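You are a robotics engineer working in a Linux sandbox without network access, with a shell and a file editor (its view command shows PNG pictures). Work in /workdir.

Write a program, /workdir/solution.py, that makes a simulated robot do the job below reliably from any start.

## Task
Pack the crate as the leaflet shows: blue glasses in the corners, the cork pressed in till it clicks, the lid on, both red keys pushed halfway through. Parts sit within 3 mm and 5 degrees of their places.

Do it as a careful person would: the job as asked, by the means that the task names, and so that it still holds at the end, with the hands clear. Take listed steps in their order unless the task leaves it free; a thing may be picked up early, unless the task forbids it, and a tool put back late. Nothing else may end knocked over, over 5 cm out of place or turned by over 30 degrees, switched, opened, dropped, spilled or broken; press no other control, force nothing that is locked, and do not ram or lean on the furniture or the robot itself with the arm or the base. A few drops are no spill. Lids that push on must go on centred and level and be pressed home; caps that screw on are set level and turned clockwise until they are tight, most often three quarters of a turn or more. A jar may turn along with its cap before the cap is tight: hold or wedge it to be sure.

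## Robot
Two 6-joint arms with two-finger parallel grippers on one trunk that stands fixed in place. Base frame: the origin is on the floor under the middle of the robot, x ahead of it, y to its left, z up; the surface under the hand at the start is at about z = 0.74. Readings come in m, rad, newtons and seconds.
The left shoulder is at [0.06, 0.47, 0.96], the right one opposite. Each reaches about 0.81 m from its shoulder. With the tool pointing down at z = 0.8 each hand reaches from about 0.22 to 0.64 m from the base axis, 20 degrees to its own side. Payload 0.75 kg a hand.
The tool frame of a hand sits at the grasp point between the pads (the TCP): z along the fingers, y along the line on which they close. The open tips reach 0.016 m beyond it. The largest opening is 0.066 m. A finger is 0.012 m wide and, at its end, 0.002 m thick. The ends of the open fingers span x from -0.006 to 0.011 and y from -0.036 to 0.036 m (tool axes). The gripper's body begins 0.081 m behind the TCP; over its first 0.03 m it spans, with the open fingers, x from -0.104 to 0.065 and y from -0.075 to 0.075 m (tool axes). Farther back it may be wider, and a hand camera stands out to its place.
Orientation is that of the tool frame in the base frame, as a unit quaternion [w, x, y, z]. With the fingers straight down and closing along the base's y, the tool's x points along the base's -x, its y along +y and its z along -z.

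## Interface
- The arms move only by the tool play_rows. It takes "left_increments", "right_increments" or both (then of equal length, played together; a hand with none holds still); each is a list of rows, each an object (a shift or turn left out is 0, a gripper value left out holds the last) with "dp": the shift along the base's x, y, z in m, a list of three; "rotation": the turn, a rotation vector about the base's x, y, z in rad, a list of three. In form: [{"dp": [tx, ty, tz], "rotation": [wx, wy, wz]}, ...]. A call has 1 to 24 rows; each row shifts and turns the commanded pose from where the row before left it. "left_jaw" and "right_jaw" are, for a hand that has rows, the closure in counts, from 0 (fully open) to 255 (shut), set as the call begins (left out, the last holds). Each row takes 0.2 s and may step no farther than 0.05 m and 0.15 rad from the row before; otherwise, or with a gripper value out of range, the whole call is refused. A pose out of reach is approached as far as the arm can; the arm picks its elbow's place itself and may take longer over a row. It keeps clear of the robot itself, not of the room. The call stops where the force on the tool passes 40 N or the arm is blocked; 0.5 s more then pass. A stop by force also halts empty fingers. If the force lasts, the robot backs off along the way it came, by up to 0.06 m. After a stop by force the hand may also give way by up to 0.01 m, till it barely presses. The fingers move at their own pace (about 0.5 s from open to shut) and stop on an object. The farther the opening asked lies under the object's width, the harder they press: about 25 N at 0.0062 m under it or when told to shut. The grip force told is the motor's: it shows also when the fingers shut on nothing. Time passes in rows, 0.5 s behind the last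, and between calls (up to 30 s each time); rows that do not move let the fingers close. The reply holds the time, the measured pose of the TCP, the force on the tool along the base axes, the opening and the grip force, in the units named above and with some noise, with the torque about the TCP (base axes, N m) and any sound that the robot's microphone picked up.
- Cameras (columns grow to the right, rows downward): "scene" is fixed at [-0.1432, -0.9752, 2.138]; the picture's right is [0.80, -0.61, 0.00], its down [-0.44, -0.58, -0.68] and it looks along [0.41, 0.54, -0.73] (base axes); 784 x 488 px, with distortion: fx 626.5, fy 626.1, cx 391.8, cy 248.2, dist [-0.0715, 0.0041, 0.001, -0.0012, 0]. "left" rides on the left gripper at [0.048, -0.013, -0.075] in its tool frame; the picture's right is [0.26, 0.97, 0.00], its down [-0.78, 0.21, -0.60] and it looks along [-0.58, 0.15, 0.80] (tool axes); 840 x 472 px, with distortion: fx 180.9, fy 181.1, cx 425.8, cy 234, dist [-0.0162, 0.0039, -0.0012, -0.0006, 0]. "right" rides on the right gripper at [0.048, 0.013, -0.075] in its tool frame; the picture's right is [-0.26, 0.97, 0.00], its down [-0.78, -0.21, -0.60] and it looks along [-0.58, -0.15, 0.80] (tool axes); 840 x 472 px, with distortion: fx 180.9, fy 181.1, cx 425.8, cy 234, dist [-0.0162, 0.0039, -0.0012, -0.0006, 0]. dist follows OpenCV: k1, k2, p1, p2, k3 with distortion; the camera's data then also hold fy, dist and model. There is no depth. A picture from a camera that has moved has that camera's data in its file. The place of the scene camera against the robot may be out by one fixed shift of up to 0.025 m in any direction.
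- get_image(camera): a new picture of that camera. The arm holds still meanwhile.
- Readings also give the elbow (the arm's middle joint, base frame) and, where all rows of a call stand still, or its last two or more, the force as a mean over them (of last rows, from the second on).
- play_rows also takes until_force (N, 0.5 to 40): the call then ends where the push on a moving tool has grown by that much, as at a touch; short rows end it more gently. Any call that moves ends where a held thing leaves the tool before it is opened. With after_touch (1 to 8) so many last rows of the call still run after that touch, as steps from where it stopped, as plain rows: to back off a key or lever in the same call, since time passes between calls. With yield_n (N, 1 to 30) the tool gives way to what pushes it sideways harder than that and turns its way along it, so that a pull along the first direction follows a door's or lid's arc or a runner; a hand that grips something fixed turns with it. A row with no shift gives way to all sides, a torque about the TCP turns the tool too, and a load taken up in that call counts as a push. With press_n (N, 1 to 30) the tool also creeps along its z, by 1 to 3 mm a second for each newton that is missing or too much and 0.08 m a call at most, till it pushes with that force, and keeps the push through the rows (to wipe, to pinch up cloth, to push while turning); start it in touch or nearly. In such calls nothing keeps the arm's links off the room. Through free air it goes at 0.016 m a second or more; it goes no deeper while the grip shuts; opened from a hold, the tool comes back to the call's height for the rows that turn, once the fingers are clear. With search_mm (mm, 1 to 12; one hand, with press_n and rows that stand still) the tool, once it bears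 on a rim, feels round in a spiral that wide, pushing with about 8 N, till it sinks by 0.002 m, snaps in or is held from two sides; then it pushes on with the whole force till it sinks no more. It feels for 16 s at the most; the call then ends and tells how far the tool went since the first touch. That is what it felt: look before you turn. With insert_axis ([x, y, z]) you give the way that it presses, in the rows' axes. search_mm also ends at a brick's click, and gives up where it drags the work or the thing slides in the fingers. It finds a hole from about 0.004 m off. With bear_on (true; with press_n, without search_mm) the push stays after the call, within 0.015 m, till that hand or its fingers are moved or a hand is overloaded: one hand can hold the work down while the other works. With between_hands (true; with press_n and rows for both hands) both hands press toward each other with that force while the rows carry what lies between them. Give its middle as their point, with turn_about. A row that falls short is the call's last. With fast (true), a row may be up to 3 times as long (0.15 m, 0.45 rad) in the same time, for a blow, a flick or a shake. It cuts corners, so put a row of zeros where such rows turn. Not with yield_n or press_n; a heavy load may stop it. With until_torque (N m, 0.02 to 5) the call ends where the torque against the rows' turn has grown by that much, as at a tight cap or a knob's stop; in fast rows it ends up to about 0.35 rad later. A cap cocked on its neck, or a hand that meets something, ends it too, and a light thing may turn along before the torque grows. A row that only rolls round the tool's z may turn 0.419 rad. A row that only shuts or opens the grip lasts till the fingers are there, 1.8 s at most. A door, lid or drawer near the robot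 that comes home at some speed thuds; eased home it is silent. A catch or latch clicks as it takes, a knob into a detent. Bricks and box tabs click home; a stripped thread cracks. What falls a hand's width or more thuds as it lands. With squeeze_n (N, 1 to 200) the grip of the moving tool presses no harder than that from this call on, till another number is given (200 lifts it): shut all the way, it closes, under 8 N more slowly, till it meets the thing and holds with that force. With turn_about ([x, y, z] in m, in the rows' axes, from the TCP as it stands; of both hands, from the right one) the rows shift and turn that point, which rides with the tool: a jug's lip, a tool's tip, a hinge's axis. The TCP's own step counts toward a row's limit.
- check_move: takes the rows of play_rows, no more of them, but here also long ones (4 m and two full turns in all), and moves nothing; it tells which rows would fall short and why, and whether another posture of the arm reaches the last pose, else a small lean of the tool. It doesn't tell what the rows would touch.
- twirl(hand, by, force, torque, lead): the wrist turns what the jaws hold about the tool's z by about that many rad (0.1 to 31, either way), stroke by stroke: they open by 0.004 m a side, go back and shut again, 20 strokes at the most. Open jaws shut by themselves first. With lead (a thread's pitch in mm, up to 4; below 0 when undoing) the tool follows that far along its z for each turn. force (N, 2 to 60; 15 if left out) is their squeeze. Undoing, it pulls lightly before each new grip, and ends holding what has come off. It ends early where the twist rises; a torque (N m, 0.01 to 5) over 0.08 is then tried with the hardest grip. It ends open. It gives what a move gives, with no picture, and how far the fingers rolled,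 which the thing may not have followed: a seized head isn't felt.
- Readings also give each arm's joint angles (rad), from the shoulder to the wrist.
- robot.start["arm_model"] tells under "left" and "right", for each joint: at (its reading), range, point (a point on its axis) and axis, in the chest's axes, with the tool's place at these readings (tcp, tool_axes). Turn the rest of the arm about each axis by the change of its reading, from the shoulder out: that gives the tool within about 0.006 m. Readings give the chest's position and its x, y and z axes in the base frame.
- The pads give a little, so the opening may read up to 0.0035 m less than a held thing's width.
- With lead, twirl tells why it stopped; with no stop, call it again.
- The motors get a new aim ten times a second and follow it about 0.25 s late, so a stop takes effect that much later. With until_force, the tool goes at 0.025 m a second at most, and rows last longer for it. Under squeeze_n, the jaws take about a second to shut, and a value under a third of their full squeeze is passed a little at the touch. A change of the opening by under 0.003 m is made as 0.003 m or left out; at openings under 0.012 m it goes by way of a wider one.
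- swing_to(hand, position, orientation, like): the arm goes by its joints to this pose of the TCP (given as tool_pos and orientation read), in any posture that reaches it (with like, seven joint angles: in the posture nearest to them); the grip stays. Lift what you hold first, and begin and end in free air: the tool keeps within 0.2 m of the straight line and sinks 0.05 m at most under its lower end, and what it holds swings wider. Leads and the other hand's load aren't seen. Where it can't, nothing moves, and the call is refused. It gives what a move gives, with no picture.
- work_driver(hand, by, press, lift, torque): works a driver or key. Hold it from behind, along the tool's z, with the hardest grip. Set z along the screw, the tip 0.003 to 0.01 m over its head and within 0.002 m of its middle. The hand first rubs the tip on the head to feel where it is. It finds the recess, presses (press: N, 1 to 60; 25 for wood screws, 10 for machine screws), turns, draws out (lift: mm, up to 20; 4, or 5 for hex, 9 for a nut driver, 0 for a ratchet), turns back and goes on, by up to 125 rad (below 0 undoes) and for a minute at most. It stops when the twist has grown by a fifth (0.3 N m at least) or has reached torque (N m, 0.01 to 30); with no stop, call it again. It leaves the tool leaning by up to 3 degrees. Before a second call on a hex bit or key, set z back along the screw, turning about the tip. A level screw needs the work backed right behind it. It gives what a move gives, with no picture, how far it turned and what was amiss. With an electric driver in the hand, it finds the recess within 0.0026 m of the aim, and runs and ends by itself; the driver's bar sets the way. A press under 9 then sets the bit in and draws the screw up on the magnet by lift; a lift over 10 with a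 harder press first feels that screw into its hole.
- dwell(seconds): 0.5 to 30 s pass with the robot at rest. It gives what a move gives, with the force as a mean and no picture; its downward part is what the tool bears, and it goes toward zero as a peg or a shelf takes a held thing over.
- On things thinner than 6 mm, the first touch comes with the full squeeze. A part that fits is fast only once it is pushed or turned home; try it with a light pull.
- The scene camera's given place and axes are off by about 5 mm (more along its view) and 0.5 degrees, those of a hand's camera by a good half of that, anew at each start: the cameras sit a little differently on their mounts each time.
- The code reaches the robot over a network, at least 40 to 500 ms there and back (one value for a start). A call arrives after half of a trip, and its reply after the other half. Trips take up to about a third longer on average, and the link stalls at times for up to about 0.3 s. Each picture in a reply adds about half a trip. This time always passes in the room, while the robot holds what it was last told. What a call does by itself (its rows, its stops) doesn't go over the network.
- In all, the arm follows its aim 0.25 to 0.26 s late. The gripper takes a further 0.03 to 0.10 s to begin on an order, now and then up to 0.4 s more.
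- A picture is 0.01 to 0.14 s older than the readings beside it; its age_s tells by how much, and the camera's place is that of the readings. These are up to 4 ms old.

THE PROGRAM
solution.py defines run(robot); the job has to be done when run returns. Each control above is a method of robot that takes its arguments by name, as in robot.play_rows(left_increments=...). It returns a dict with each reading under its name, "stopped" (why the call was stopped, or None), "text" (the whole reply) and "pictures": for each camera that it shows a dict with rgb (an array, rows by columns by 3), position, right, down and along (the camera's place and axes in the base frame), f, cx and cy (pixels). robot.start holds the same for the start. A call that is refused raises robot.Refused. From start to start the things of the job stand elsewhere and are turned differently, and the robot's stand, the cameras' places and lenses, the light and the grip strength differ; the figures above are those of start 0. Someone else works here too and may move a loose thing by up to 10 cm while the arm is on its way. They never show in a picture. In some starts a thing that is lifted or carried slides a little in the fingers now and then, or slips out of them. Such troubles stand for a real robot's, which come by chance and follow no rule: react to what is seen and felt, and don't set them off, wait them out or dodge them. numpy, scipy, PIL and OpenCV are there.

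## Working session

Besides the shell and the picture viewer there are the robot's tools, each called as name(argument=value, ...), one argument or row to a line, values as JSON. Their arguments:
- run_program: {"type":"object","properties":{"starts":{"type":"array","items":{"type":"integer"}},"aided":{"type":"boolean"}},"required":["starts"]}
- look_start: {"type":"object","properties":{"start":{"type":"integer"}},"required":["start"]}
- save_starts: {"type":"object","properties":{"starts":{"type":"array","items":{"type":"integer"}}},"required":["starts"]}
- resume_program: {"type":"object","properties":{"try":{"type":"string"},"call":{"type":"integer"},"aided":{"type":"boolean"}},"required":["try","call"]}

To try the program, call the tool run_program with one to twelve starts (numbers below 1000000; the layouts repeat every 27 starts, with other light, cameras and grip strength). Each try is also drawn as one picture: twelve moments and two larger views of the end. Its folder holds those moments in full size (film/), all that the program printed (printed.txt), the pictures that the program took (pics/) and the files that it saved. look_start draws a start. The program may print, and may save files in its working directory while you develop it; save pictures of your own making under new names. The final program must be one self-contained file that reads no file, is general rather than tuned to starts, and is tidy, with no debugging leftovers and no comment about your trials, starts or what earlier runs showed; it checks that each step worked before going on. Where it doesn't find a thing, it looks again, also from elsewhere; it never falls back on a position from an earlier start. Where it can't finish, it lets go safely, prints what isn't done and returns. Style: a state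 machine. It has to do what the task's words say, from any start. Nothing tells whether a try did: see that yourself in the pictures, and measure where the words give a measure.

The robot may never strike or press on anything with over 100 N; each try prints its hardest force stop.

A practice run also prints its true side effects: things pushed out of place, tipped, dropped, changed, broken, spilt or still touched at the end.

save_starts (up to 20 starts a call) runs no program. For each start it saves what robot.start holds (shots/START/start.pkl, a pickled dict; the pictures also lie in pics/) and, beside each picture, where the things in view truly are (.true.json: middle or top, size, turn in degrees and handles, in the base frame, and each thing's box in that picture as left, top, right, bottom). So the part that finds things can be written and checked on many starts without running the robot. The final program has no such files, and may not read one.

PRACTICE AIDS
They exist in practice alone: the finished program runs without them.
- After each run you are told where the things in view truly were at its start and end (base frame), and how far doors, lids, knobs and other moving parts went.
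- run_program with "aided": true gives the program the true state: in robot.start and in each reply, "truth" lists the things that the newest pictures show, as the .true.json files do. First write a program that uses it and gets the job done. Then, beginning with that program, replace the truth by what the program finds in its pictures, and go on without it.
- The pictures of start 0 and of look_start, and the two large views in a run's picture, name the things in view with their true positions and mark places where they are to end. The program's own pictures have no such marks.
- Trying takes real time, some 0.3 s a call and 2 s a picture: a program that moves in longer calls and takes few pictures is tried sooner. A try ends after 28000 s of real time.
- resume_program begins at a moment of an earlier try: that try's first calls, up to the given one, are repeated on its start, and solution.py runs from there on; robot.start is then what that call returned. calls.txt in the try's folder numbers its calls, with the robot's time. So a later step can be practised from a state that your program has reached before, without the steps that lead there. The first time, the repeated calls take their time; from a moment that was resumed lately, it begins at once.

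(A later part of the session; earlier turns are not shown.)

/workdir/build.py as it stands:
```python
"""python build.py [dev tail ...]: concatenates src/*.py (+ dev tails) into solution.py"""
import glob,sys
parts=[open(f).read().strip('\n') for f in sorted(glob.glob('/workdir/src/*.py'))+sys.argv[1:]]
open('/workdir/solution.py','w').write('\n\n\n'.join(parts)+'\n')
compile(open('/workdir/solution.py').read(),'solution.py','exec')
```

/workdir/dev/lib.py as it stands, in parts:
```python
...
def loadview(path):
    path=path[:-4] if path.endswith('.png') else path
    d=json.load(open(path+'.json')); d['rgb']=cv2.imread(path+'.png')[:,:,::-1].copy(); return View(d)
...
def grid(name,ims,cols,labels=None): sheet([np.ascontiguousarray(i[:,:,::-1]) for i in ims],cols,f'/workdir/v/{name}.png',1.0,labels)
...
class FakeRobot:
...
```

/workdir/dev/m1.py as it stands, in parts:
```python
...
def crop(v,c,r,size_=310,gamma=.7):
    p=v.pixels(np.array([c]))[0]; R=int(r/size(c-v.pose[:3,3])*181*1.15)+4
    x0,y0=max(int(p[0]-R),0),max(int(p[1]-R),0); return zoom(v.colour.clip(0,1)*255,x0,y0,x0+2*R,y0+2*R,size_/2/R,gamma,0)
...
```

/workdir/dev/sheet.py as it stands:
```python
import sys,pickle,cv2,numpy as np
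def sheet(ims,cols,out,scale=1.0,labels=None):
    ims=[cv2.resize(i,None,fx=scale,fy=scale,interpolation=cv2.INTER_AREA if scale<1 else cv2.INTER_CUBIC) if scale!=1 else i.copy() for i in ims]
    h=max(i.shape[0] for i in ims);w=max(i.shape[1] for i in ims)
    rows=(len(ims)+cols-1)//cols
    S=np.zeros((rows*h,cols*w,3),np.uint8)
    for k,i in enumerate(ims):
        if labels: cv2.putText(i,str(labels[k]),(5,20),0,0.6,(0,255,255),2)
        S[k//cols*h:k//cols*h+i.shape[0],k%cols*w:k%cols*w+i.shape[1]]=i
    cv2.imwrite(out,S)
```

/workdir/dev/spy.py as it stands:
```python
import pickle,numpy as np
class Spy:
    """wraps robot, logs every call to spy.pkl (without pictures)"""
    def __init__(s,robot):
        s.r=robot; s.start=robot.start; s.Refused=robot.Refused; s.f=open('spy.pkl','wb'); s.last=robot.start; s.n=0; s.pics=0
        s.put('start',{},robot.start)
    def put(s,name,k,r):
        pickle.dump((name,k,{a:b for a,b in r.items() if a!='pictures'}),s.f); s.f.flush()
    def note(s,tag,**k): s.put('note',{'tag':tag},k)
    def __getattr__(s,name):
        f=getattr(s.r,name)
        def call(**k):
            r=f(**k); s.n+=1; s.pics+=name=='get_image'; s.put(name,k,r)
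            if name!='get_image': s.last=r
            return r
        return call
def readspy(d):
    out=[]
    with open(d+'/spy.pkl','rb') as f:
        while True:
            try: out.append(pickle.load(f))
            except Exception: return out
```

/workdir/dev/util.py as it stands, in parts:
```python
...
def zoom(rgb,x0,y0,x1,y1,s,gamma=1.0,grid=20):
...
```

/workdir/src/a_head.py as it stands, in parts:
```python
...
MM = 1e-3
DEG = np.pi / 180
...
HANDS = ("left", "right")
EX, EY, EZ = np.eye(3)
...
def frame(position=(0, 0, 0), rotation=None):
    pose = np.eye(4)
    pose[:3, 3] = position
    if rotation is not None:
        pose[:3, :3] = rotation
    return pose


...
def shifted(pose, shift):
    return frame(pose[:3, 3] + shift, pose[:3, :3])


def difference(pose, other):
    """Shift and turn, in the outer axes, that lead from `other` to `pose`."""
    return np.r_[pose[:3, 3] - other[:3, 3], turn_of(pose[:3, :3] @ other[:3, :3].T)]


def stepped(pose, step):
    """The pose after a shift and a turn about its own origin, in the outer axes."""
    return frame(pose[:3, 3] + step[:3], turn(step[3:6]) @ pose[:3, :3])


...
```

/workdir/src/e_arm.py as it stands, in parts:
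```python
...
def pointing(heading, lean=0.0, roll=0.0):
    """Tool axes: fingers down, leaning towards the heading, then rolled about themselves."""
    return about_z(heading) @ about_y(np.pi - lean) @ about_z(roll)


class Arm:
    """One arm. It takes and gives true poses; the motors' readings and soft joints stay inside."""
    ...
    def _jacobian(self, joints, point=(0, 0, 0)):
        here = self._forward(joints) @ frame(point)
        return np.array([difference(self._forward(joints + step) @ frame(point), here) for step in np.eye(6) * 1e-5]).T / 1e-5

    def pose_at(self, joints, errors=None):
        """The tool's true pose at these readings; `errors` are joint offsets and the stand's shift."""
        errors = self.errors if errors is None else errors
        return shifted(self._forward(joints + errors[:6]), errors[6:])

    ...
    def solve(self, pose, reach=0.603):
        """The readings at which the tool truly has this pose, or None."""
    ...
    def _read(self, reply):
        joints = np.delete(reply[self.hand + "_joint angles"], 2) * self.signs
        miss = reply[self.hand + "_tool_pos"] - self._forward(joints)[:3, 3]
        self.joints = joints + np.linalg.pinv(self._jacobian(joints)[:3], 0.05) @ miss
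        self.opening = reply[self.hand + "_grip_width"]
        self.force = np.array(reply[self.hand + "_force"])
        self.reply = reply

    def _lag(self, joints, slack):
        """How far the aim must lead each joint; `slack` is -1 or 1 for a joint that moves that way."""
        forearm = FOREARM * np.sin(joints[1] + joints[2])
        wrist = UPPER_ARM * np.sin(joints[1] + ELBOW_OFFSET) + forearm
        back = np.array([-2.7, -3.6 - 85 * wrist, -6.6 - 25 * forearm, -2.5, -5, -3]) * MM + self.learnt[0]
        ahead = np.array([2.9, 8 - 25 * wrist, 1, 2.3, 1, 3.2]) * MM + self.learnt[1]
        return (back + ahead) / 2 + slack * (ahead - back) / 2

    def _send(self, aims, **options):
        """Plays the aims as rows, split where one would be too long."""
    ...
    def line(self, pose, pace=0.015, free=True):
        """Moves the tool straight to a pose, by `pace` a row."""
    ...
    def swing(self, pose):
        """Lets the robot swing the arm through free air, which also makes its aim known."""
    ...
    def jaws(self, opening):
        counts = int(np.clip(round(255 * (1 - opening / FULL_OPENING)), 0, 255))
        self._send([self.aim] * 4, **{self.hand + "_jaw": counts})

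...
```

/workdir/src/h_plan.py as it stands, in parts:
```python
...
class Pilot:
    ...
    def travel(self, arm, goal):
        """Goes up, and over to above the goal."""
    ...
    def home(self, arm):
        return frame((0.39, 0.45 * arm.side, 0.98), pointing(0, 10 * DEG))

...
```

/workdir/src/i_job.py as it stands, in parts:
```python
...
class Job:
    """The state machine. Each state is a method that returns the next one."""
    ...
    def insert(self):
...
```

```bash
cd /workdir && cut -c1-190 runs/009_start0/log.txt | head -120
```

```text
  10   4    18    2 crate left [np.float64(0.65), np.float64(0.37), np.float64(0.8), np.float64(0.38), np.float64(0.33), np.float64(0.38)]
  10   4    18    2 sight 0.8 [0. 0. 0.] [ 0. -0.  0.] [2.2]
  12   5    24    3 sight 0.79 [-0.7  0.  -1.7] [-0.3 -0.2  0.1] [1.4 1.5]
  14   6    29    3 sight 0.77 [ 0.3 -0.4 -0.4] [-0.1 -0.1  0.1] [1.7 1.4 1.1]
  16   7    32    3 sight 0.82 [-0.1 -0.5  0.1] [-0.  -0.1  0.1] [1.6 1.6 1.2 0.7]
  18   8    38    4 sight 0.8 [1.3 0.4 0.9] [ 0.2  0.  -0. ] [1.2 2.4 1.6 0.6 2.5]
  27  12    56    5 crate right [np.float64(0.8), np.float64(0.61), np.float64(0.35), np.float64(0.28), np.float64(0.47), np.float64(0.51)]
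  27  12    56    6 sight 0.8 [-0.   0.   0.1] [ 0. -0. -0.] [1.2 2.4 1.7 0.6 2.4 9.3]
  29  13    62    6 sight 0.8 [-3.3  5.   3.2] [ 0.6  1.7 -0.1] [1.2 2.4 1.6 0.6 2.5 1.1 0.6]
  31  14    68    6 sight 0.8 [ 0.2  0.7 -0.1] [ 0.1 -0.1 -0.3] [1.2 2.4 1.6 0.6 2.5 1.7 1.  1.8]
  33  15    72    7 sight 0.8 [ 0.3 -0.6  1.1] [ 0.2 -0.1 -0. ] [1.2 2.4 1.6 0.6 2.5 1.8 1.1 2.2 2.2]
  35  16    77    7 sight 0.79 [0.1 0.9 1.7] [ 0.2  0.  -0.1] [1.2 2.4 1.6 0.6 2.5 2.  1.5 2.4 1.8 2.7]
  36  16    83   11 leaflet 0.72 [0.7 0.2 0.7]
  36  16    83   12 found lid 0.73 0.98 [ 730.  -229.8  755.8] 0
  36  16    83   13 found blue glass 0.6 0.84 [ 546.1 -137.9  779.5] 1
  36  16    83   13 found blue glass 0.58 0.77 [ 524.3 -267.6  780.1] 0
  36  16    83   13 found blue glass 0.56 0.74 [ 535.3 -202.2  780.4] 1
  36  16    83   13 found blue glass 0.52 0.88 [ 514.7 -334.1  778.1] 1
  36  16    83   15 found orange glass 0.68 0.67 [ 480.7 -126.4  780.5] 1
  36  16    83   15 found orange glass 0.63 0.84 [ 469.5 -192.4  778.7] 1
  36  16    83   15 found orange glass 0.57 0.89 [ 458.5 -257.4  779.1] 1
  36  16    83   15 found orange glass 0.54 0.82 [ 448.  -321.8  779.3] 1
  36  16    83   15 found flask 0.61 0.74 [435.3 404.6 777.9] 2
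  36  16    83   17 found key 0.74 0.95 [603.1 101.3 747.7] 1
  36  16    83   17 found key 0.72 0.99 [472.1 277.4 756.4] 2
  36  16    83   18 found cork 0.71 0.96 [315.7 409.5 747.9] 4
  36  16    83   18 take crate left 0.0 [455.8  69.6 797.8] lean 0 stretch 0.511
  39  17   100   18   track crate 0.76 0.89 420 [-0.5 -0.2  0.7] [-0.  0. -0.]
  41  18   102   18   track crate 0.76 0.91 813 [-0.1 -0.3  0.1] [-0.2 -0.1 -0.1]
  44  18   108   18   shut [ 0.9  0.3 -0.5] [ 0.2 -0.5 -0.3] opening 8.6
  50  19   121   19   track crate 0.8 0.88 407 [1.2 0.6 0.7] [-0.  -0.1  0.3]
  52  20   123   19 sight 0.81 [ 0.1 -0.8 -1. ] [-0.1 -0.1 -0. ] [1.5 2.2 1.2 0.7 2.8 2.  1.5 2.4 1.8 2.7 1.9]
  54  21   126   19 sight 0.81 [ 0.2 -0.3 -0.9] [-0.3 -0.2 -0.1] [1.9 2.2 0.9 0.9 3.1 2.  1.5 2.4 1.8 2.7 1.7 2.5]
  57  22   136   20 sight 0.82 [0.2 1.  0.5] [0.2 0.1 0.1] [1.9 2.1 1.1 1.1 3.  2.2 1.8 2.6 1.5 2.5 1.7 2.7 2. ]
  59  23   139   20 sight 0.82 [ 0.1  0.5 -0. ] [ 0.2 -0.   0. ] [1.9 2.  1.2 1.2 3.  2.2 2.  2.5 1.5 2.6 1.7 2.7 1.8 1.1]
  59  23   139   20 take divider with its slots up left 0.0 [515.2 328.7 769. ] lean 0 stretch 0.478
  63  24   151   20   track divider with its slots up 0.67 1.0 74 [-2.6 -5.4 -0.1] [ 0.1  0.1 -2.3]
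  65  25   153   20   track divider with its slots up 0.73 1.0 212 [ 0.3  5.9 -1.8] [-0.3 -1.1  2.1]
  69  25   160   20   shut [ 0.   1.1 -1.4] [-0.3 -0.3 -0.2] opening 2.0
  73  26   168   20   compare [0.8 0.8] [92, 314] [ 0.3 -0.1  0.9] [-0.2  2.2 -0.4] | [ 0.3 -0.2  0.8] [-0.2 -0.1 -0. ]
  79  26   177   20   hover [ 0.  -1.9  0.5 -0.1 -0.2 -0.3]
  80  27   177   21   compare [0.8 0.8] [93, 274] [ 0.2 -0.1 -0.5] [ 0.1 -0.5  0. ] | [-0.3  0.1  1. ] [-0.2 -0.  -0.1]
  85  27   184   21   hover [-1.1  0.5 -1.8  0.8  0.6 -0.4]
  86  27   188   21   seated [ -3.8   6.5 -19.9   1.7   0.5   0.1] [-4.6  6.3 18.9] 2.0
  89  28   192   21   compare [0.6 0.8] [133, 280] [ 2.8 -1.4  0.4] [0.  0.5 1.7] | [ 2.5 -4.5  1.1] [-0.1 -0.1 -0.6]
  89  28   192   21   check [ 0.   3.5 -0.6  0.1  0.6  2.3]
  89  28   192   21 take divider with its slots up left 0.0 [549.2 328.2 769. ] lean 0 stretch 0.511
  93  29   200   21   track divider with its slots up 0.8 1.0 82 [-4.5 -2.3  0.3] [ 0.4  1.1 -0.3]
  95  30   202   21   track divider with its slots up 0.51 1.0 232 [-2.8 -0.5  1.3] [ 0.8  0.3 -1.7]
 102  30   213   21   shut [ 0.3  0.  -0.9] [ 0.   0.1 -0.3] opening 2.0
 106  31   221   21   compare [0.8 0.7] [91, 437] [ 1.2 -0.5  1.2] [-0.2 -2.3  0. ] | [ 0.4 -0.6  1.2] [-0.1 -0.1 -0. ]
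 111  31   229   21   hover [-0.4 -0.1  0.6  0.1  0.  -0.1]
 112  32   229   22   compare [0.8 0.7] [91, 406] [ 1.4 -0.   0.2] [0.  0.1 0. ] | [ 0.2 -0.3  1.3] [-0.2 -0.2 -0.1]
 114  32   232   22   hover [-0.   0.7 -0.7  0.2  0.1 -0.2]
 115  32   236   22   seated [ 0.3  1.6 -1.8  0.4  0.2  0.2] [-1.5 -0.5  5.7] 2.0
 118  33   240   22   compare [0.8 0.7] [134, 458] [0.6 1.1 0.6] [ 0.5 -0.1 -0.1] | [ 0.1 -0.3  1.2] [-0.1 -0.2 -0.1]
 118  33   240   22   check [ 0.4  1.5 -0.6  0.6  0.1  0. ]
 118  33   240   22 take divider with its slots down left 6.3 [583.2 327.8 769. ] lean 30 stretch 0.525
 122  34   248   22   track divider with its slots down 0.81 1.0 89 [-6.3 -0.2  0.6] [-0.  -1.5 -1.5]
 124  35   251   22   track divider with its slots down 0.77 1.0 173 [-0.2 -1.7 -1.9] [-0.2  0.1 -0.1]
 126  35   255   22   shut [ 0.3  0.5 -0.8] [ 0.   0.1 -0.3] opening 2.0
 131  36   266   23   compare [0.8 0.7] [80, 569] [ 1.4 -0.3  0.9] [-0.1  0.5 -0.1] | [ 1.  -0.6  1.6] [ 0.  -0.2 -0. ]
 137  36   275   23   hover [-1.2 -1.9 -1.3 -0.4 -0.1 -0.4]
 138  37   275   23   compare [0.8 0.7] [79, 723] [ 0.1 -0.  -0.2] [ 0.1 -0.2 -0.1] | [-0.  -0.7  1.3] [ 0.1 -0.1  0. ]
 142  37   281   23   hover [-0.3 -0.2 -2.  -0.   0.3  0. ]
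 143  37   285   23   seated [ -5.4  15.4 -44.1   3.4   2.4   0.8] [-4.2  8.1 30.4] 2.0
 146  38   288   23   compare [0.2 0.4] [83, 521] [ 0.2 -3.8 -0.3] [0.6 0.1 0.2] | [ 5.6 -2.9  1.5] [-0.   0.1 -1.2]
 146  38   288   23   check [-4.8 -0.6 -1.8  0.7  0.   1.4]
 146  38   288   23 take divider with its slots down left 6.2 [617.2 327.3 769. ] lean 30 stretch 0.559
 151  39   300   23   track divider with its slots down 0.83 1.0 88 [-5.8  0.1  0.4] [ 0.  -1.  -1.4]
 153  40   302   24   track divider with its slots down 0.53 1.0 171 [ 0.8 -3.  -1.5] [ 0.   0.6 -1.8]
 159  40   312   24   shut [-0.   0.4 -0.1] [0.4 0.3 0. ] opening 2.0
 164  41   323   24   compare [0.8 0.6] [80, 519] [ 1.8 -0.2  1. ] [ 0.1 -0.  -0.1] | [ 0.5 -8.7  1.4] [-0.3 -0.1 -0.1]
 170  41   332   24   hover [ 0.2 -0.4 -1.7  0.5 -0.1 -0.5]
 171  42   332   24   compare [0.8 0.6] [75, 711] [0.1 0.  0.4] [-0.5 -4.7 -0.3] | [-0.  -7.8  1.3] [-0.2 -0.  -0.5]
 174  42   337   24   hover [ 0.5  0.1 -0.5  0.4  1.6  0.2]
 175  42   341   24   seated [ -7.3  11.7 -25.1   2.1   2.1   0.8] [-7.2  9.4 21.4] 2.0
 178  43   345   25   compare [0.3 0.2] [75, 621] [ 0.2 -6.2 -1.8] [ 2.3  0.8 -2.1] | [ 0.4 -6.1  2.4] [-0.3  0.5  0. ]
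 178  43   345   25   check [-0.1  1.  -4.1  2.6  0.3 -2.1]
 178  43   345   25 take flask left 0.1 [435.3 404.6 777.9] lean 2 stretch 0.392
 182  44   353   25   track flask 0.71 0.76 97 [-4.9  1.5 -3.9] [-0.8  0.7  0. ]
 184  45   355   25   track flask 0.72 0.7 210 [ 0.2 -0.5 -1. ] [-1.1 -0.2  0. ]
 187  45   360   25   shut [ 0.5 -1.  -1.2] [-0.3  0.  -0. ] opening 22.7
 192  46   372   25   compare [0.8 0.5] [99, 623] [0.4 0.1 1.9] [ 0.  -0.1 -0. ] | [-1.5 -8.8  1.7] [ 0.  -1.2 -0.7]
 198  46   381   25   hover [ 1.   1.2 -0.8  0.2  0.   0. ]
 199  47   381   26   compare [0.8 0.5] [99, 650] [-0.  0. -0.] [-0.1 -0.1 -0. ] | [-0.8 -8.2  1.5] [-0.1 -0.5 -0.7]
 204  47   388   26   hover [-0.8  0.   1.8  0.1  0.3  0.3]
 205  47   391   26   seated [-5.   1.  -4.6  0.4  0.4 -0.5] [0.7 0.2 9.5] 23.900000000000002
 208  48   395   26   compare [0.5 0.4] [92, 757] [-2.7 -7.4  0.3] [ 2.3 -1.2  0. ] | [-6.2 -3.   1.1] [-0.1  0.3  1.5]
 208  48   395   26   check [ 4.3 -3.1 -0.7  2.4 -1.5  0. ]
 208  48   395   26 take cork left 4.5 [315.7 409.5 747.9] lean 23 stretch 0.336
 212  49   404   26   track cork 0.77 1.0 40 [-2.1 -1.3 -0.1] [ 1.5 -0.9 -0. ]
 214  50   407   27   track cork 0.78 0.99 88 [0.4 0.6 1.7] [ 1.4 -0.4 -0. ]
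 217  50   412   27   shut [-0.8  0.3 -0.1] [-0.1 -0.1  0.2] opening 24.099999999999998
 222  50   424   27   down [ 0.4  1.  -0.3] 23.900000000000002
 225  51   427   27   track cork 0.84 1.0 52 [0.6 0.6 1.3] [ 3.6 -1.1 -0. ]
 225  51   427   27 take cork left 1.0 [330.5 200.  751.3] lean 4 stretch 0.394
 229  52   436   27   track cork 0.8 1.0 40 [-1.1 -1.2  0.5] [0.3 0.4 0. ]
 231  53   438   27   track cork 0.79 1.0 82 [-0.4 -0.7 -1.9] [0.4 2.  0. ]
 233  53   442   27   shut [ 0.8 -0.   0.3] [0.  0.3 0.1] opening 24.099999999999998
 237  54   450   27   compare [0.7 0.7] [34, 761] [ 0.5 -0.1  0. ] [ 0.6  1.7 -0. ] | [ 0.3 -9.   0.7] [-0.  -0.1 -0. ]
 239  54   454   27   hover [ 0.2 -0.5  0.9 -0.2  0.1 -0.3]
 240  55   454   28   compare [0.8 0.7] [33, 748] [ 0.1 -0.1 -0.9] [ 0.2 -0.9 -0. ] | [ 0.1 -9.1  0.8] [-0.1 -0.1 -0. ]
 240  55   454   28   hover [-0.1 -0.5  0.2  0.1  0.9 -0.3]
 241  55   456   28   seated [-1.8  3.4 -9.1  0.8  0.5 -0.2] [-3.4  5.9  6.9] 24.099999999999998
 242  55   460   28   pressed [-16.3  21.6  -3.7   5.1   3.   -0.1] [ 0.   3.5 26.6] time: 460.1
left_tool_pos: [0.3322, -0.0683, 0.8342]
left_orientation: [0.048, 0.115, 0.989, -0.076]
left_force: [0.0, 3.5, 26.6]
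left_mean force: [-1.76, 3.92, 20.89]
left_wrist_torque: [0.34, 0.15, 0.0]
left_grip_width: 0.0245
left_finger_force: 24.9
left_joint angles: [1.101, 0.918, 0.0, 0.866, 0
 247  56   467   28   compare [0.5 0.6] [42, 831] [-4.8 -2.9 -2.6] [-0.  -0.5  0. ] | [ 0.4 -9.2  0.8] [-0.1 -0.2  0. ]
 247  56   467   28   check [-5.1  6.3 -3.4  0.1 -0.3  0. ]
 247  56   467   29 take flask right 2.2 [315.7 -30.6 775.4] lean 3 stretch 0.504
 252  57   481   29   track flask 0.8 0.93 49 [-6.9  8.6 -1.1] [1.9 2.9 0. ]
 254  58   483   29   track flask 0.77 0.94 105 [-0.1  2.  -1.1] [ 1.6  0.4 -0. ]
 260  58   492   29   shut [ 0.   0.2 -0.9] [ 0.1  0.1 -0. ] opening 22.7
```

View /workdir/runs/009_start0/film.png

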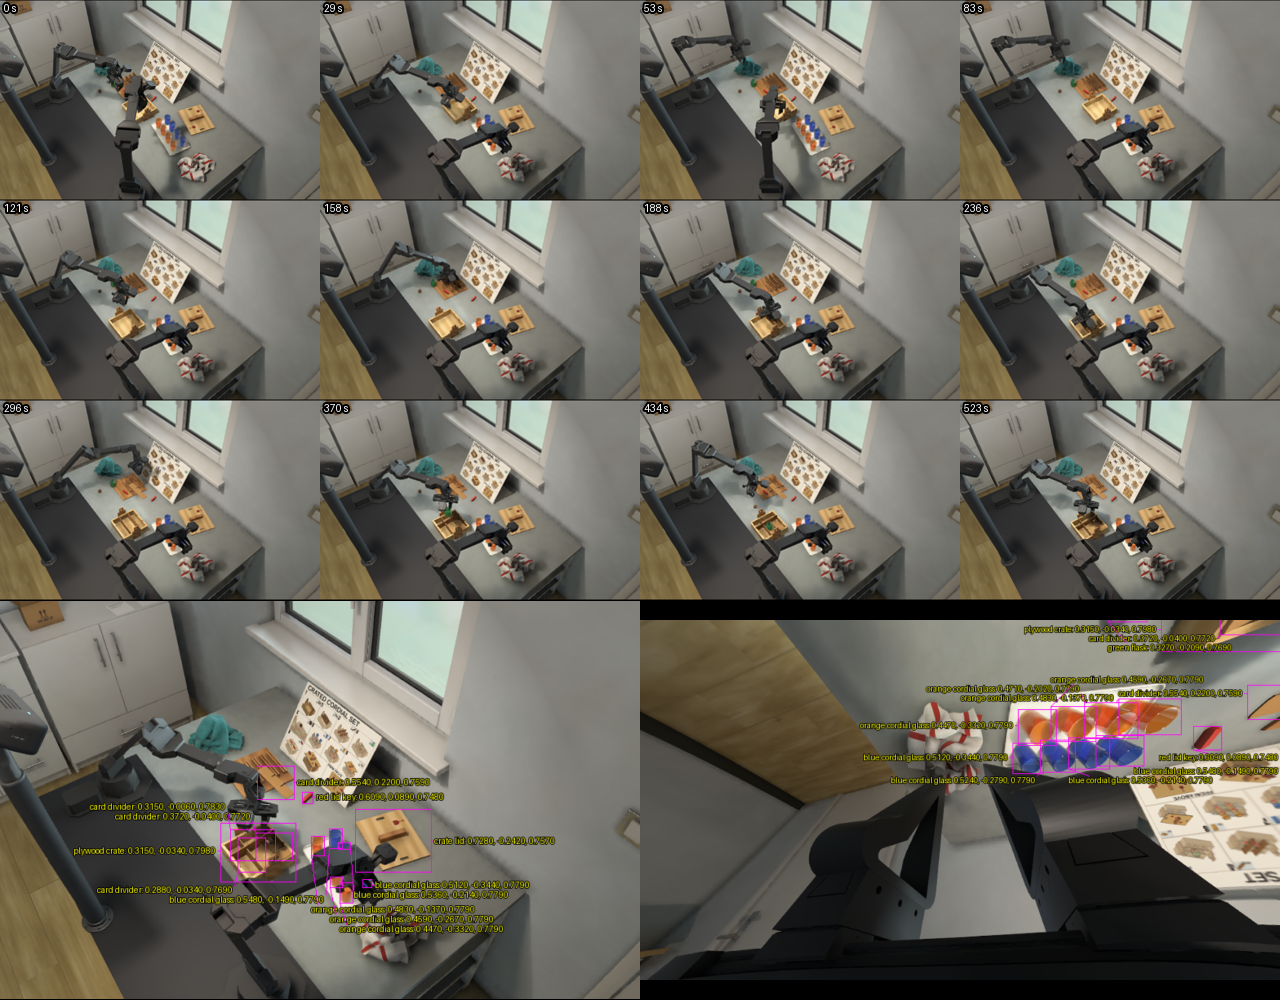

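```bash
cd /workdir && cut -c1-170 runs/009_start5/log.txt | grep -v "sight\|found" | sed -n 8,52p; cd dev && cat > pics.py <<'E'
"""python pics.py run cols crop(x0,y0,x1,y1) scale n...  (n = picture count as in the log)"""
from lib import *
import sys
def picpath(d,n): return [p for p in sorted(glob.glob(d+'/pics/*.png'),key=lambda p:int(os.path.basename(p).split('_')[0])) if not os.path.basename(p).startswith('000')][n-1]
if __name__=='__main__':
    d=glob.glob('/workdir/runs/'+sys.argv[1])[-1]; c=eval(sys.argv[3]); ns=list(map(int,sys.argv[5:]))
    grid('a',[zoom(loadview(picpath(d,n)).colour.clip(0,1)*255,*c,float(sys.argv[4]),.75,0) for n in ns],int(sys.argv[2]),[str(n) for n in ns])
E
python pics.py 009_start0 2 200,0,660,330 1.8 26 27 28 33
```

```text
  50  19   124   19   track crate 0.8 1.0 408 [-0.8 -0.8 -0.3] [ 0.1 -0.1  0.1]
  59  23   142   20 take divider with its slots up left 0.0 [532.7 309.6 769. ] lean 0 stretch 0.498
  63  24   154   20   track divider with its slots up 0.83 1.0 95 [-1.1 -0.1 -0.2] [-0.2  0.2 -0. ]
  65  25   156   20   track divider with its slots up 0.82 1.0 228 [0.2 0.4 0.5] [-0.  -0.1  0. ]
  72  25   167   20   shut [ 1.4  1.  -2.9] [-0.6 -0.2  0.2] opening 1.7999999999999998
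  76  26   176   20   compare [0.8 0.8] [94, 319] [ 0.6 -0.2 -0.4] [-0.2  1.8 -0.3] | [-0.2  0.1 -0.1] [-0.  -0.2 -0.1]
  82  26   185   20   hover [ 0.5  0.7 -0.3  0.3 -0.4 -0.2]
  83  27   185   21   compare [0.8 0.8] [94, 265] [ 0.1 -0.1 -0.4] [0.  1.2 0.1] | [-0.1  0.5  0.2] [ 0.  -0.1  0. ]
  84  27   187   21   hover [-0.1  0.3 -0.2 -0.9 -0.2  0.1]
  85  27   191   21   seated [-0.6 -0.8 -0.5 -0.   0.1  0.1] [-0.8 -0.1  4.8] 1.7999999999999998
  88  28   196   21   compare [0.8 0.8] [82, 259] [-1.9  1.8 -1.8] [-0.3 -2.8 -0.3] | [-0.2  0.4  0.1] [ 0.1 -0.2 -0. ]
  88  28   196   21   check [-0.9  1.2 -2.  -0.3 -2.6 -0.3]
  88  28   196   21 take divider with its slots up left 0.0 [566.7 309.6 769. ] lean 0 stretch 0.531
  92  29   203   21   track divider with its slots up 0.69 1.0 74 [-2.9 -0.9 -0. ] [ 0.5  0.9 -1.4]
  94  30   206   21   track divider with its slots up 0.81 1.0 222 [ 1.6  1.3 -1.5] [-0.6 -0.4  1.4]
  96  30   210   21   shut [-0.1 -0.9  1.2] [-0.1  0.   0.4] opening 1.7999999999999998
 100  31   219   21   compare [0.8 0.8] [94, 435] [ 0.3 -0.2 -2.4] [-0.1  0.8 -0.2] | [-0.2 -0.5 -0.2] [ 0.1 -0.1 -0.1]
 106  31   229   21   hover [-0.7 -0.   0.1 -0.1  0.3 -0. ]
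 107  32   229   22   compare [0.8 0.8] [94, 407] [ 0.  -0.  -0.1] [-0.   0.4 -0.1] | [-0.1  0.1 -0.1] [ 0.1 -0.1 -0. ]
 112  32   236   22   hover [ 0.9  1.9  2.5 -0.1 -0.  -0.1]
 113  32   240   22   seated [ -4.7   7.6 -21.    1.7   0.7   0.2] [-2.1  3.1 26. ] 1.7999999999999998
 116  33   244   22   compare [0.7 0.8] [152, 476] [ 3.6 -0.5  1.5] [-0.3 -2.4  1.3] | [ 1.2 -4.6 -0.2] [ 0.1 -0.1  0.7]
 116  33   244   22   check [ 3.2  4.3  1.8 -0.4 -2.3  0.6]
 116  33   244   22 take divider with its slots down left 6.2 [600.7 309.7 769. ] lean 30 stretch 0.541
 120  34   253   22   track divider with its slots down 0.84 1.0 103 [ 0.4 -2.2  0.7] [0.  0.5 0.3]
 122  35   256   22   track divider with its slots down 0.81 1.0 195 [ 0.1 -0.9 -0.9] [ 0.1 -0.2  0.1]
 124  35   260   22   shut [0.  0.3 0.9] [-0.1 -0.2 -0.2] opening 1.7999999999999998
 129  36   271   23   compare [0.8 0.7] [80, 549] [ 2.9 -0.2 -2.2] [-0.1  0.3 -0.2] | [ 0.1 -0.4 -0.5] [ 0.2 -0.  -0.2]
 135  36   281   23   hover [-0.2  0.2 -0.3  0.  -0.1  0.2]
 136  37   281   23   compare [0.8 0.3] [78, 715] [ 0.4 -0.1 -0.5] [ 0.1 -0.1 -0.2] | [-5.1  3.  -1.1] [-0.   0.6 -0.5]
 142  37   289   23   hover [ 1.9  0.7  0.1  0.2 -0.4  0. ]
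 143  38   289   23   compare [0.8 0.3] [78, 700] [ 0.2 -0.  -0.3] [-0.  -0.   0.2] | [-7.3  2.5  0.5] [-0.3  1.2  0.1]
 148  38   297   23   hover [-0.2  0.1 -0.4  0.1  0.4  0.3]
 149  38   301   23   seated [ -7.   10.7 -36.5   2.4   2.2   0.8] [-5.9 10.9 27.9] 1.7999999999999998
 152  39   305   23   compare [0.3 0.3] [42, 580] [ 0.1 -5.  -0.3] [0.8 0.1 0.3] | [-2.2 -1.  -0.9] [ 0.2  1.2 -1.1]
 152  39   305   23   check [ 3.9 -3.8  0.6  0.6 -1.1  1.4]
 152  39   305   23 take divider with its slots down left 6.5 [634.7 309.7 769. ] lean 30 stretch 0.575
 157  40   317   24   track divider with its slots down 0.84 1.0 97 [-0.5 -4.7  0.9] [0.  0.6 0.5]
 159  41   320   24   track divider with its slots down 0.8 1.0 181 [-0.  -3.  -1.3] [0.  0.1 0. ]
 161  41   324   24   shut [-0.4 -0.7  0.9] [ 0.2 -0.1 -0.3] opening 1.7999999999999998
 166  42   335   24   compare [0.8 0.6] [79, 517] [ 3.3  0.  -2. ] [-0.1  0.8 -0.3] | [-5.5 -2.8 -0.4] [ 0.   0.1 -3.9]
 170  42   343   24   hover [ 0.4  0.2  0.8 -0.1  0.1 -0.2]
 171  43   343   24   compare [0.8 0.4] [80, 698] [ 2.5  0.  -1.4] [-0.1  0.4 -0.1] | [-3.  -1.4 -0.3] [-0.3  1.2 -2.8]
 177  43   351   24   hover [1.3 2.3 1.1 0.1 0.2 0.2]
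 178  44   351   25   compare [0.8 0.4] [80, 714] [ 1.4 -0.1 -0.9] [-0.   0.1  0.1] | [-3.1 -1.1 -0.2] [-0.3  0.9 -2.8]
```

View /workdir/v/a.png

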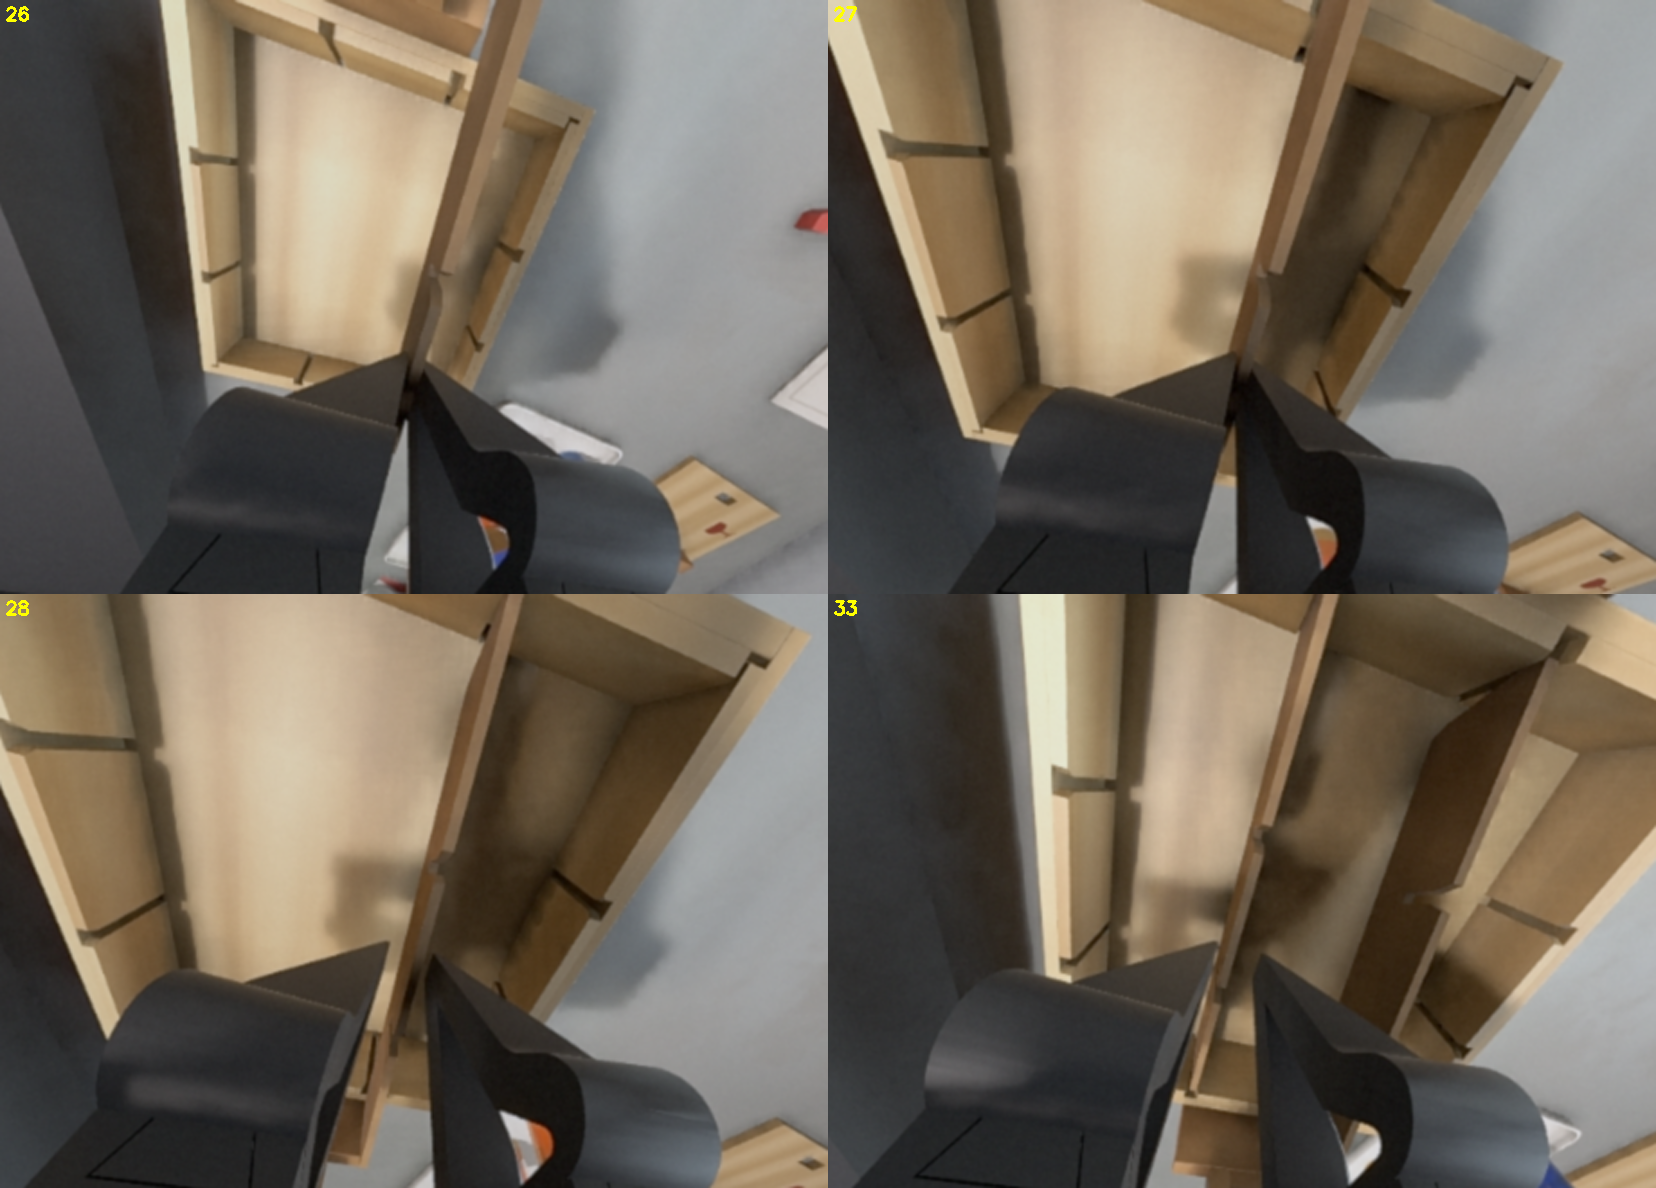

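```bash
cd /workdir/dev && cat > k2.py <<'E'
from lib import *
import sys
def moves(d):
    """-> list of (n,hand,rows aims,q0,q1,reply,k)"""
    L=readspy(d); arms={h:Arm(FakeRobot(L[0][2]),h) for h in HANDS}; cmd={}; n=0; out=[]
    for name,k,r in L:
        if name in('note','start'): continue
        n+=1
        if name=='get_image': continue
        q0={h:arms[h].joints for h in HANDS}
        for a in arms.values(): a._read(r)
        if name=='swing_to': cmd[k['hand']]=frame(k['position'],Rotation.from_quat(np.roll(k['orientation'],-1)).as_matrix())
        if name=='play_rows':
            for h in HANDS:
                if h+'_increments' in k:
                    A=[arms[h].solve(cmd[h],.606)]
                    for row in k[h+'_increments']: cmd[h]=stepped(cmd[h],np.r_[row['dp'],row['rotation']]); A.append(arms[h].solve(cmd[h],.606))
                    out.append((n,h,A,q0[h],arms[h].joints,r,k))
    return out,arms
if __name__=='__main__':
    np.set_printoptions(precision=1,suppress=True,linewidth=200,formatter={'float':lambda x:'%6.1f'%x})
    M,arms=moves(glob.glob('/workdir/runs/'+sys.argv[1])[-1])
    for n,h,A,q0,q1,r,k in M:
        if int(sys.argv[2])<=n<=int(sys.argv[3]): print(n,h[0],len(A)-1,'daim',(A[-1]-A[0])/MM,'dq',(q1-q0)/MM,'lag',(A[-1]-q1)/MM,'dp',difference(arms[h].pose_at(q1),arms[h].pose_at(q0))[:3]/MM)
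E
python k2.py 009_start0 74 86; python k2.py 009_start0 107 115;  python k2.py 009_start5 101 113
```

```text
74 l 8 daim [  14.0   30.3  200.5  -24.4 -261.3   27.8] dq [   8.9   28.8  183.6  -22.7 -247.9   25.0] lag [   2.0  -12.1   11.0   -3.3  -11.7   -1.3] dp [   1.6   -0.3  -69.2]
75 l 3 daim [   0.0    2.9    3.3   -0.0    0.0   -9.7] dq [   1.2    1.8    4.1   -0.3   -5.3   -7.0] lag [   0.8  -11.1   10.2   -3.0   -6.4   -4.0] dp [   0.4    0.6   -2.2]
76 l 3 daim [   0.0    0.0    0.0   -0.0   10.3   -0.0] dq [  -0.3    2.6    1.7   -0.1    1.3    0.0] lag [   1.1  -13.6    8.5   -2.9    2.6   -4.0] dp [  -0.7    0.8   -2.0]
77 l 3 daim [   0.0    0.0    0.0    0.0    0.0    9.1] dq [   0.1    0.3    1.0    0.0    1.0    0.0] lag [   1.0  -13.9    7.5   -3.0    1.5    5.1] dp [  -0.2    0.5   -0.5]
78 l 3 daim [   0.0    0.0    0.0    0.0   -8.5    3.6] dq [   1.4   -0.4    2.9   -5.2   -1.0   10.0] lag [  -0.5  -13.5    4.6    2.2   -5.9   -1.4] dp [  -0.4    0.4   -0.6]
79 l 3 daim [   0.0  -44.3    0.0    0.0    0.0   -8.4] dq [  -0.2   -7.1    6.3    1.9   -2.6   -8.0] lag [  -0.3  -50.7   -1.7    0.3   -3.3   -1.8] dp [  -0.0    0.5    2.1]
81 l 3 daim [  -9.3    0.0    0.0    8.7   -4.6    0.0] dq [  -7.2   -2.8    4.0    7.6  -11.4   -2.0] lag [  -2.3  -47.9   -5.7    1.4    3.5    0.2] dp [  -1.6   -2.5    0.5]
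82 l 3 daim [   0.0    0.0    0.0    0.0    8.6    0.0] dq [  -0.3   -1.6    2.5   -0.1   10.7    5.0] lag [  -2.0  -46.4   -8.2    1.5    1.4   -4.8] dp [  -1.5    2.2   -0.1]
83 l 3 daim [   0.0    0.0    0.0    0.0  -15.2   -6.2] dq [  -0.1   -0.7   -0.5   -0.0   -7.4   -5.0] lag [  -1.9  -45.7   -7.7    1.5   -6.5   -6.0] dp [   0.8   -1.5    0.7]
84 l 3 daim [   7.2    0.0    0.0    0.0    0.0    0.0] dq [   2.6   -0.8   -0.5    2.5   -0.9   -2.0] lag [   2.7  -44.8   -7.2   -1.0   -5.5   -4.0] dp [   1.9    0.6    0.6]
85 l 3 daim [   0.0    0.0    0.0   -7.8    0.0    0.0] dq [   0.5   -0.7   -0.1   -1.8   -2.8   -5.0] lag [   2.2  -44.1   -7.1   -7.0   -2.8    1.0] dp [   0.3   -0.6    0.5]
86 l 16 daim [  -3.1  121.8   12.1   -1.5  -82.1   14.1] dq [   2.5   55.5   -2.3  -10.2  -65.1   16.0] lag [  -3.4   22.1    7.3    1.7  -19.7   -1.0] dp [   3.1   -5.6  -29.2]
107 l 8 daim [  -6.7  110.4   61.0   21.3 -126.9  -12.4] dq [  -7.9  105.7   57.9   14.0 -132.5  -11.0] lag [  -2.9   -5.2   -3.8    3.7    4.4   -8.0] dp [  -0.3   -2.7  -73.9]
108 l 3 daim [   0.0    0.0    0.0    0.0    7.6    0.0] dq [  -0.5    3.2    1.2   -0.2    4.2    0.0] lag [  -2.5   -8.4   -5.0    3.8    7.8   -8.0] dp [  -0.9    1.3   -2.1]
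109 l 3 daim [   0.0    0.0    0.0   -0.0  -11.2   -0.0] dq [  -0.4    1.0   -0.1   -0.1   -1.6    0.0] lag [  -2.1   -9.4   -4.8    3.9   -1.9   -8.0] dp [  -0.1   -0.3   -0.5]
110 l 3 daim [   0.0  -45.8    0.0   -0.0   -0.0    0.0] dq [  -0.2   -1.3   -3.1    0.9    2.4    0.0] lag [  -1.9  -53.9   -1.7    3.0   -4.3   -8.0] dp [   0.3   -0.5    1.6]
111 l 3 daim [   7.7    0.0    0.0    0.0    0.0    0.0] dq [   3.1   -0.8   -0.8    0.7   -0.8   -3.0] lag [   2.6  -53.1   -0.9    2.3   -3.5   -5.0] dp [   1.9    0.3    0.7]
113 l 3 daim [   0.0    0.0    0.0   -0.0   -3.7    0.0] dq [  -0.0   -1.4   -1.4   -0.0    0.2    0.0] lag [   2.7  -51.6    0.5    2.3   -7.4   -5.0] dp [   0.2   -0.5    1.2]
114 l 3 daim [  -6.9    0.0   -0.0    0.0    0.0    0.0] dq [  -2.9    0.1   -1.5    1.4   -1.5   -4.0] lag [  -1.4  -51.8    2.1    0.9   -5.9   -1.0] dp [  -0.9   -1.2    0.4]
115 l 16 daim [   1.0  118.8   32.7    1.0 -102.9    3.3] dq [  -2.0   67.6   35.4    2.0 -106.7    2.0] lag [   1.6   -0.5   -0.6   -0.0   -2.1    0.3] dp [  -0.1   -1.2  -46.4]
101 l 10 daim [  -0.3  128.1  122.6  -13.2 -212.4   12.7] dq [  -2.4   89.8  106.2   -8.8 -194.4    1.0] lag [  -2.3  -10.3   16.8   -6.0  -17.8    6.5] dp [  -1.9   -2.2  -77.5]
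102 l 3 daim [  -0.0    0.0    0.0   -0.0   10.5    3.4] dq [  -0.5    0.6    5.1   -7.2   -0.2    9.0] lag [  -1.8  -10.9   11.7    1.1   -7.1    0.9] dp [  -2.1    0.8   -1.7]
103 l 3 daim [   9.5   -0.0    0.0    6.5   -7.9    0.0] dq [   4.5    0.6    3.4    8.8   -0.7   -2.0] lag [   3.1  -11.5    8.3   -1.2  -14.4    2.9] dp [   3.2    2.6   -1.3]
104 l 3 daim [   0.0    0.0   -0.0    0.0   -7.3    0.0] dq [   1.8    0.4    3.2   -0.1   -4.6    0.0] lag [   1.3  -11.9    5.1   -1.1  -17.0    2.9] dp [   0.8    0.5   -1.1]
105 l 3 daim [  -9.7  -48.0    0.0   -0.0    0.0   -0.0] dq [  -6.4   -8.0    5.4   -1.8  -11.5    0.0] lag [  -2.0  -51.8   -0.2    0.7   -5.5    2.9] dp [  -2.6   -3.0    2.7]
106 l 3 daim [   7.5    0.0   -0.0    0.0   -0.0    0.0] dq [   1.4   -1.1   -0.9    5.2    2.5   -5.0] lag [   4.1  -50.7    0.7   -4.5   -8.0    7.9] dp [   1.5    0.8    0.8]
108 l 3 daim [   0.0    0.0    0.0   -0.0    8.0   -0.0] dq [  -0.0   -5.2    1.9   -0.0    7.0    0.0] lag [   4.2  -45.4   -1.2   -4.5   -7.0    7.9] dp [  -0.6    1.2    2.2]
109 l 3 daim [   0.0    0.0    0.0   -0.0   -8.9    0.0] dq [   0.4   -0.6   -0.6   -0.8   -7.2    2.0] lag [   3.7  -44.8   -0.6   -3.6   -8.7    5.9] dp [   0.8   -1.5    0.5]
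110 l 3 daim [   0.0   45.4    0.0   -5.9    0.0    0.0] dq [  -0.4    4.5    1.1   -7.1   -7.6    0.0] lag [   4.1   -3.9   -1.8   -2.4   -1.2    5.9] dp [  -1.1   -1.2   -2.6]
111 l 3 daim [   0.0    0.0    0.0    0.0   13.1    2.3] dq [  -0.0    3.4    0.8   -0.0   18.3    0.0] lag [   4.2   -7.3   -2.5   -2.4   -6.4    8.2] dp [  -1.9    3.9   -2.0]
112 l 3 daim [   0.0    0.0   -0.0   -0.0  -19.5    2.3] dq [  -0.2    1.2   -0.4   -0.1  -19.8    0.0] lag [   4.4   -8.5   -2.1   -2.3   -6.0   10.4] dp [   1.6   -3.6   -0.5]
113 l 13 daim [   3.0   70.9   40.1   -0.6 -107.5    4.5] dq [   5.7   35.8   19.9   -2.1  -88.6   12.0] lag [   1.6   26.6   18.0   -0.9  -24.9    3.0] dp [   5.3   -4.5  -23.9]
```

```bash
cd /workdir && cat > dev/x3.py <<'E'
import sys,time,pickle,traceback,os; sys.path.insert(0,'/workdir/dev')
from spy import Spy
np.set_printoptions(precision=1,suppress=True,linewidth=200,formatter={'float':lambda x:'%6.1f'%x})
def run(robot):
    robot=Spy(robot); log=open('log.txt','w'); job=Job(robot); L,R=job.arms
    def note(*w): print(*w,file=log,flush=True)
    for a in job.arms: a.swing(job.pilot.home(a))
    P=frame((.27,0,.90),pointing(-90*DEG,0)); job.pilot.travel(L,shifted(P,.03*EZ)); L.line(P); robot.dwell(seconds=8); L._send([L.aim]*2)
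    for j in (0,3,4,5):
        q0=L.joints.copy(); out=[]
        for d in [2]*10+[-2]*10:
            L._send([L.aim+d*MM*np.eye(6)[j]]*2); out.append((L.joints-q0)/MM)
        out=np.array(out); note('stair',j); note(out.T.round(0).astype(int))
    A=L.solve(P); A=A+L._lag(A,np.array([1,1,1,1,-1,1]))
    for name,off,rows in (('all',np.array([-14,-70,-30,-16,40,-16]),3),('all',np.array([-14,-70,-30,-16,40,-16]),8),('vert',np.array([0,-70,-20,0,40,0]),4)):
        for k in range(5):
            L._send([A+off*MM]*3+[A+off*MM*(1-(i+1)/rows) for i in range(rows)]+[A]); note(name,rows,(A-L.joints)/MM,difference(L.pose,P)[:3]/MM)
        for k in range(4): L._send([A]*3); note('  creep',(A-L.joints)/MM,difference(L.pose,P)[:3]/MM)
    L.jaws(0); Q=shifted(P,(-.9+.77)*EZ); L.line(Q); 
    for k in range(12):
        g=L.solve(shifted(Q,-(.006+.003*k)*EZ)); L._send([g+L._lag(g,np.array([0,1,0,0,-1,0]))]*4); note('press',6+3*k,(L.aim-L.joints)/MM,difference(L.pose,Q)[:3]/MM,L.reply.get('left_mean force'),(L._jacobian(L.joints)[2]))
    L.slack=np.array([0,1,0,0,-1,0.]); L._send([L.solve(Q)]*3); L.line(P)
E
python build.py dev/x3.py
```

```text
(no output)
```

run_program(
  starts=[5],
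)

```text
start 5: the program crashed; ended at 190 s after 127 calls; force stops 1, the hardest at 41 N; side effects: none; picture: runs/010_start5/film.png
truly, at the start (base frame, m): plywood crate middle [0.491, 0.024, 0.798], turned -87.0 degrees; crate lid middle [0.702, -0.256, 0.757], turned -89.0 degrees; card divider middle [0.528, 0.31, 0.769], turned -90.0 degrees; card divider middle [0.562, 0.31, 0.769], turned -90.0 degrees; card divider middle [0.596, 0.31, 0.769], turned -90.0 degrees; card divider middle [0.63, 0.31, 0.769], turned -90.0 degrees; green flask middle [0.449, 0.356, 0.777], turned 20.0 degrees; red lid key middle [0.372, 0.189, 0.748], turned 104.0 degrees; red lid key middle [0.63, 0.138, 0.748], turned 77.0 degrees; blue cordial glass middle [0.53, -0.153, 0.779], turned 94.0 degrees; blue cordial glass middle [0.535, -0.219, 0.779], turned 94.0 degrees; blue cordial glass middle [0.54, -0.285, 0.779], turned 94.0 degrees; blue cordial glass middle [0.545, -0.351, 0.779], turned 94.0 degrees; orange cordial glass middle [0.465, -0.158, 0.779], turned 94.0 degrees; orange cordial glass middle [0.469, -0.224, 0.779], turned 94.0 degrees; orange cordial glass middle [0.474, -0.29, 0.779], turned 94.0 degrees
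truly, at the end (base frame, m): plywood crate middle [0.491, 0.024, 0.798], turned -87.0 degrees; crate lid middle [0.702, -0.256, 0.757], turned -89.0 degrees; card divider middle [0.528, 0.31, 0.769], turned -90.0 degrees; card divider middle [0.562, 0.31, 0.769], turned -90.0 degrees; card divider middle [0.596, 0.31, 0.769], turned -90.0 degrees; card divider middle [0.63, 0.31, 0.769], turned -90.0 degrees; green flask middle [0.449, 0.356, 0.777], turned 20.0 degrees; red lid key middle [0.372, 0.189, 0.748], turned 104.0 degrees; red lid key middle [0.63, 0.138, 0.748], turned 77.0 degrees; blue cordial glass middle [0.53, -0.153, 0.779], turned 94.0 degrees; blue cordial glass middle [0.535, -0.219, 0.779], turned 94.0 degrees; blue cordial glass middle [0.54, -0.285, 0.779], turned 94.0 degrees; blue cordial glass middle [0.545, -0.351, 0.779], turned 94.0 degrees; orange cordial glass middle [0.465, -0.158, 0.779], turned 94.0 degrees; orange cordial glass middle [0.469, -0.224, 0.779], turned 94.0 degrees; orange cordial glass middle [0.474, -0.29, 0.779], turned 94.0 degrees
Traceback (most recent call last):
  File "solution.py", line 1661, in run
    g=L.solve(shifted(Q,-(.006+.003*k)*EZ)); L._send([g+L._lag(g,np.array([0,1,0,0,-1,0]))]*4); note('press',6+3*k,(L.aim-L.joints)/MM,difference(L.pose,Q)[:3]/MM,L.reply.get('left_mean force'),(L._jacobian(L.joints)[2]))
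                                             ~~~~~~~^^^^^^^^^^^^^^^^^^^^^^^^^^^^^^^^^^^^^^^^^^
  File "solution.py", line 714, in _send
    raise Trouble(f"the {self.hand} arm was stopped: {self.reply['stopped']}")
<run_path>.Trouble: the left arm was stopped: stopped in row 2 (left hand): the force on the tool passed its limit at 41 N (the readings are from after the stop); the commanded pose is now the measured one
```

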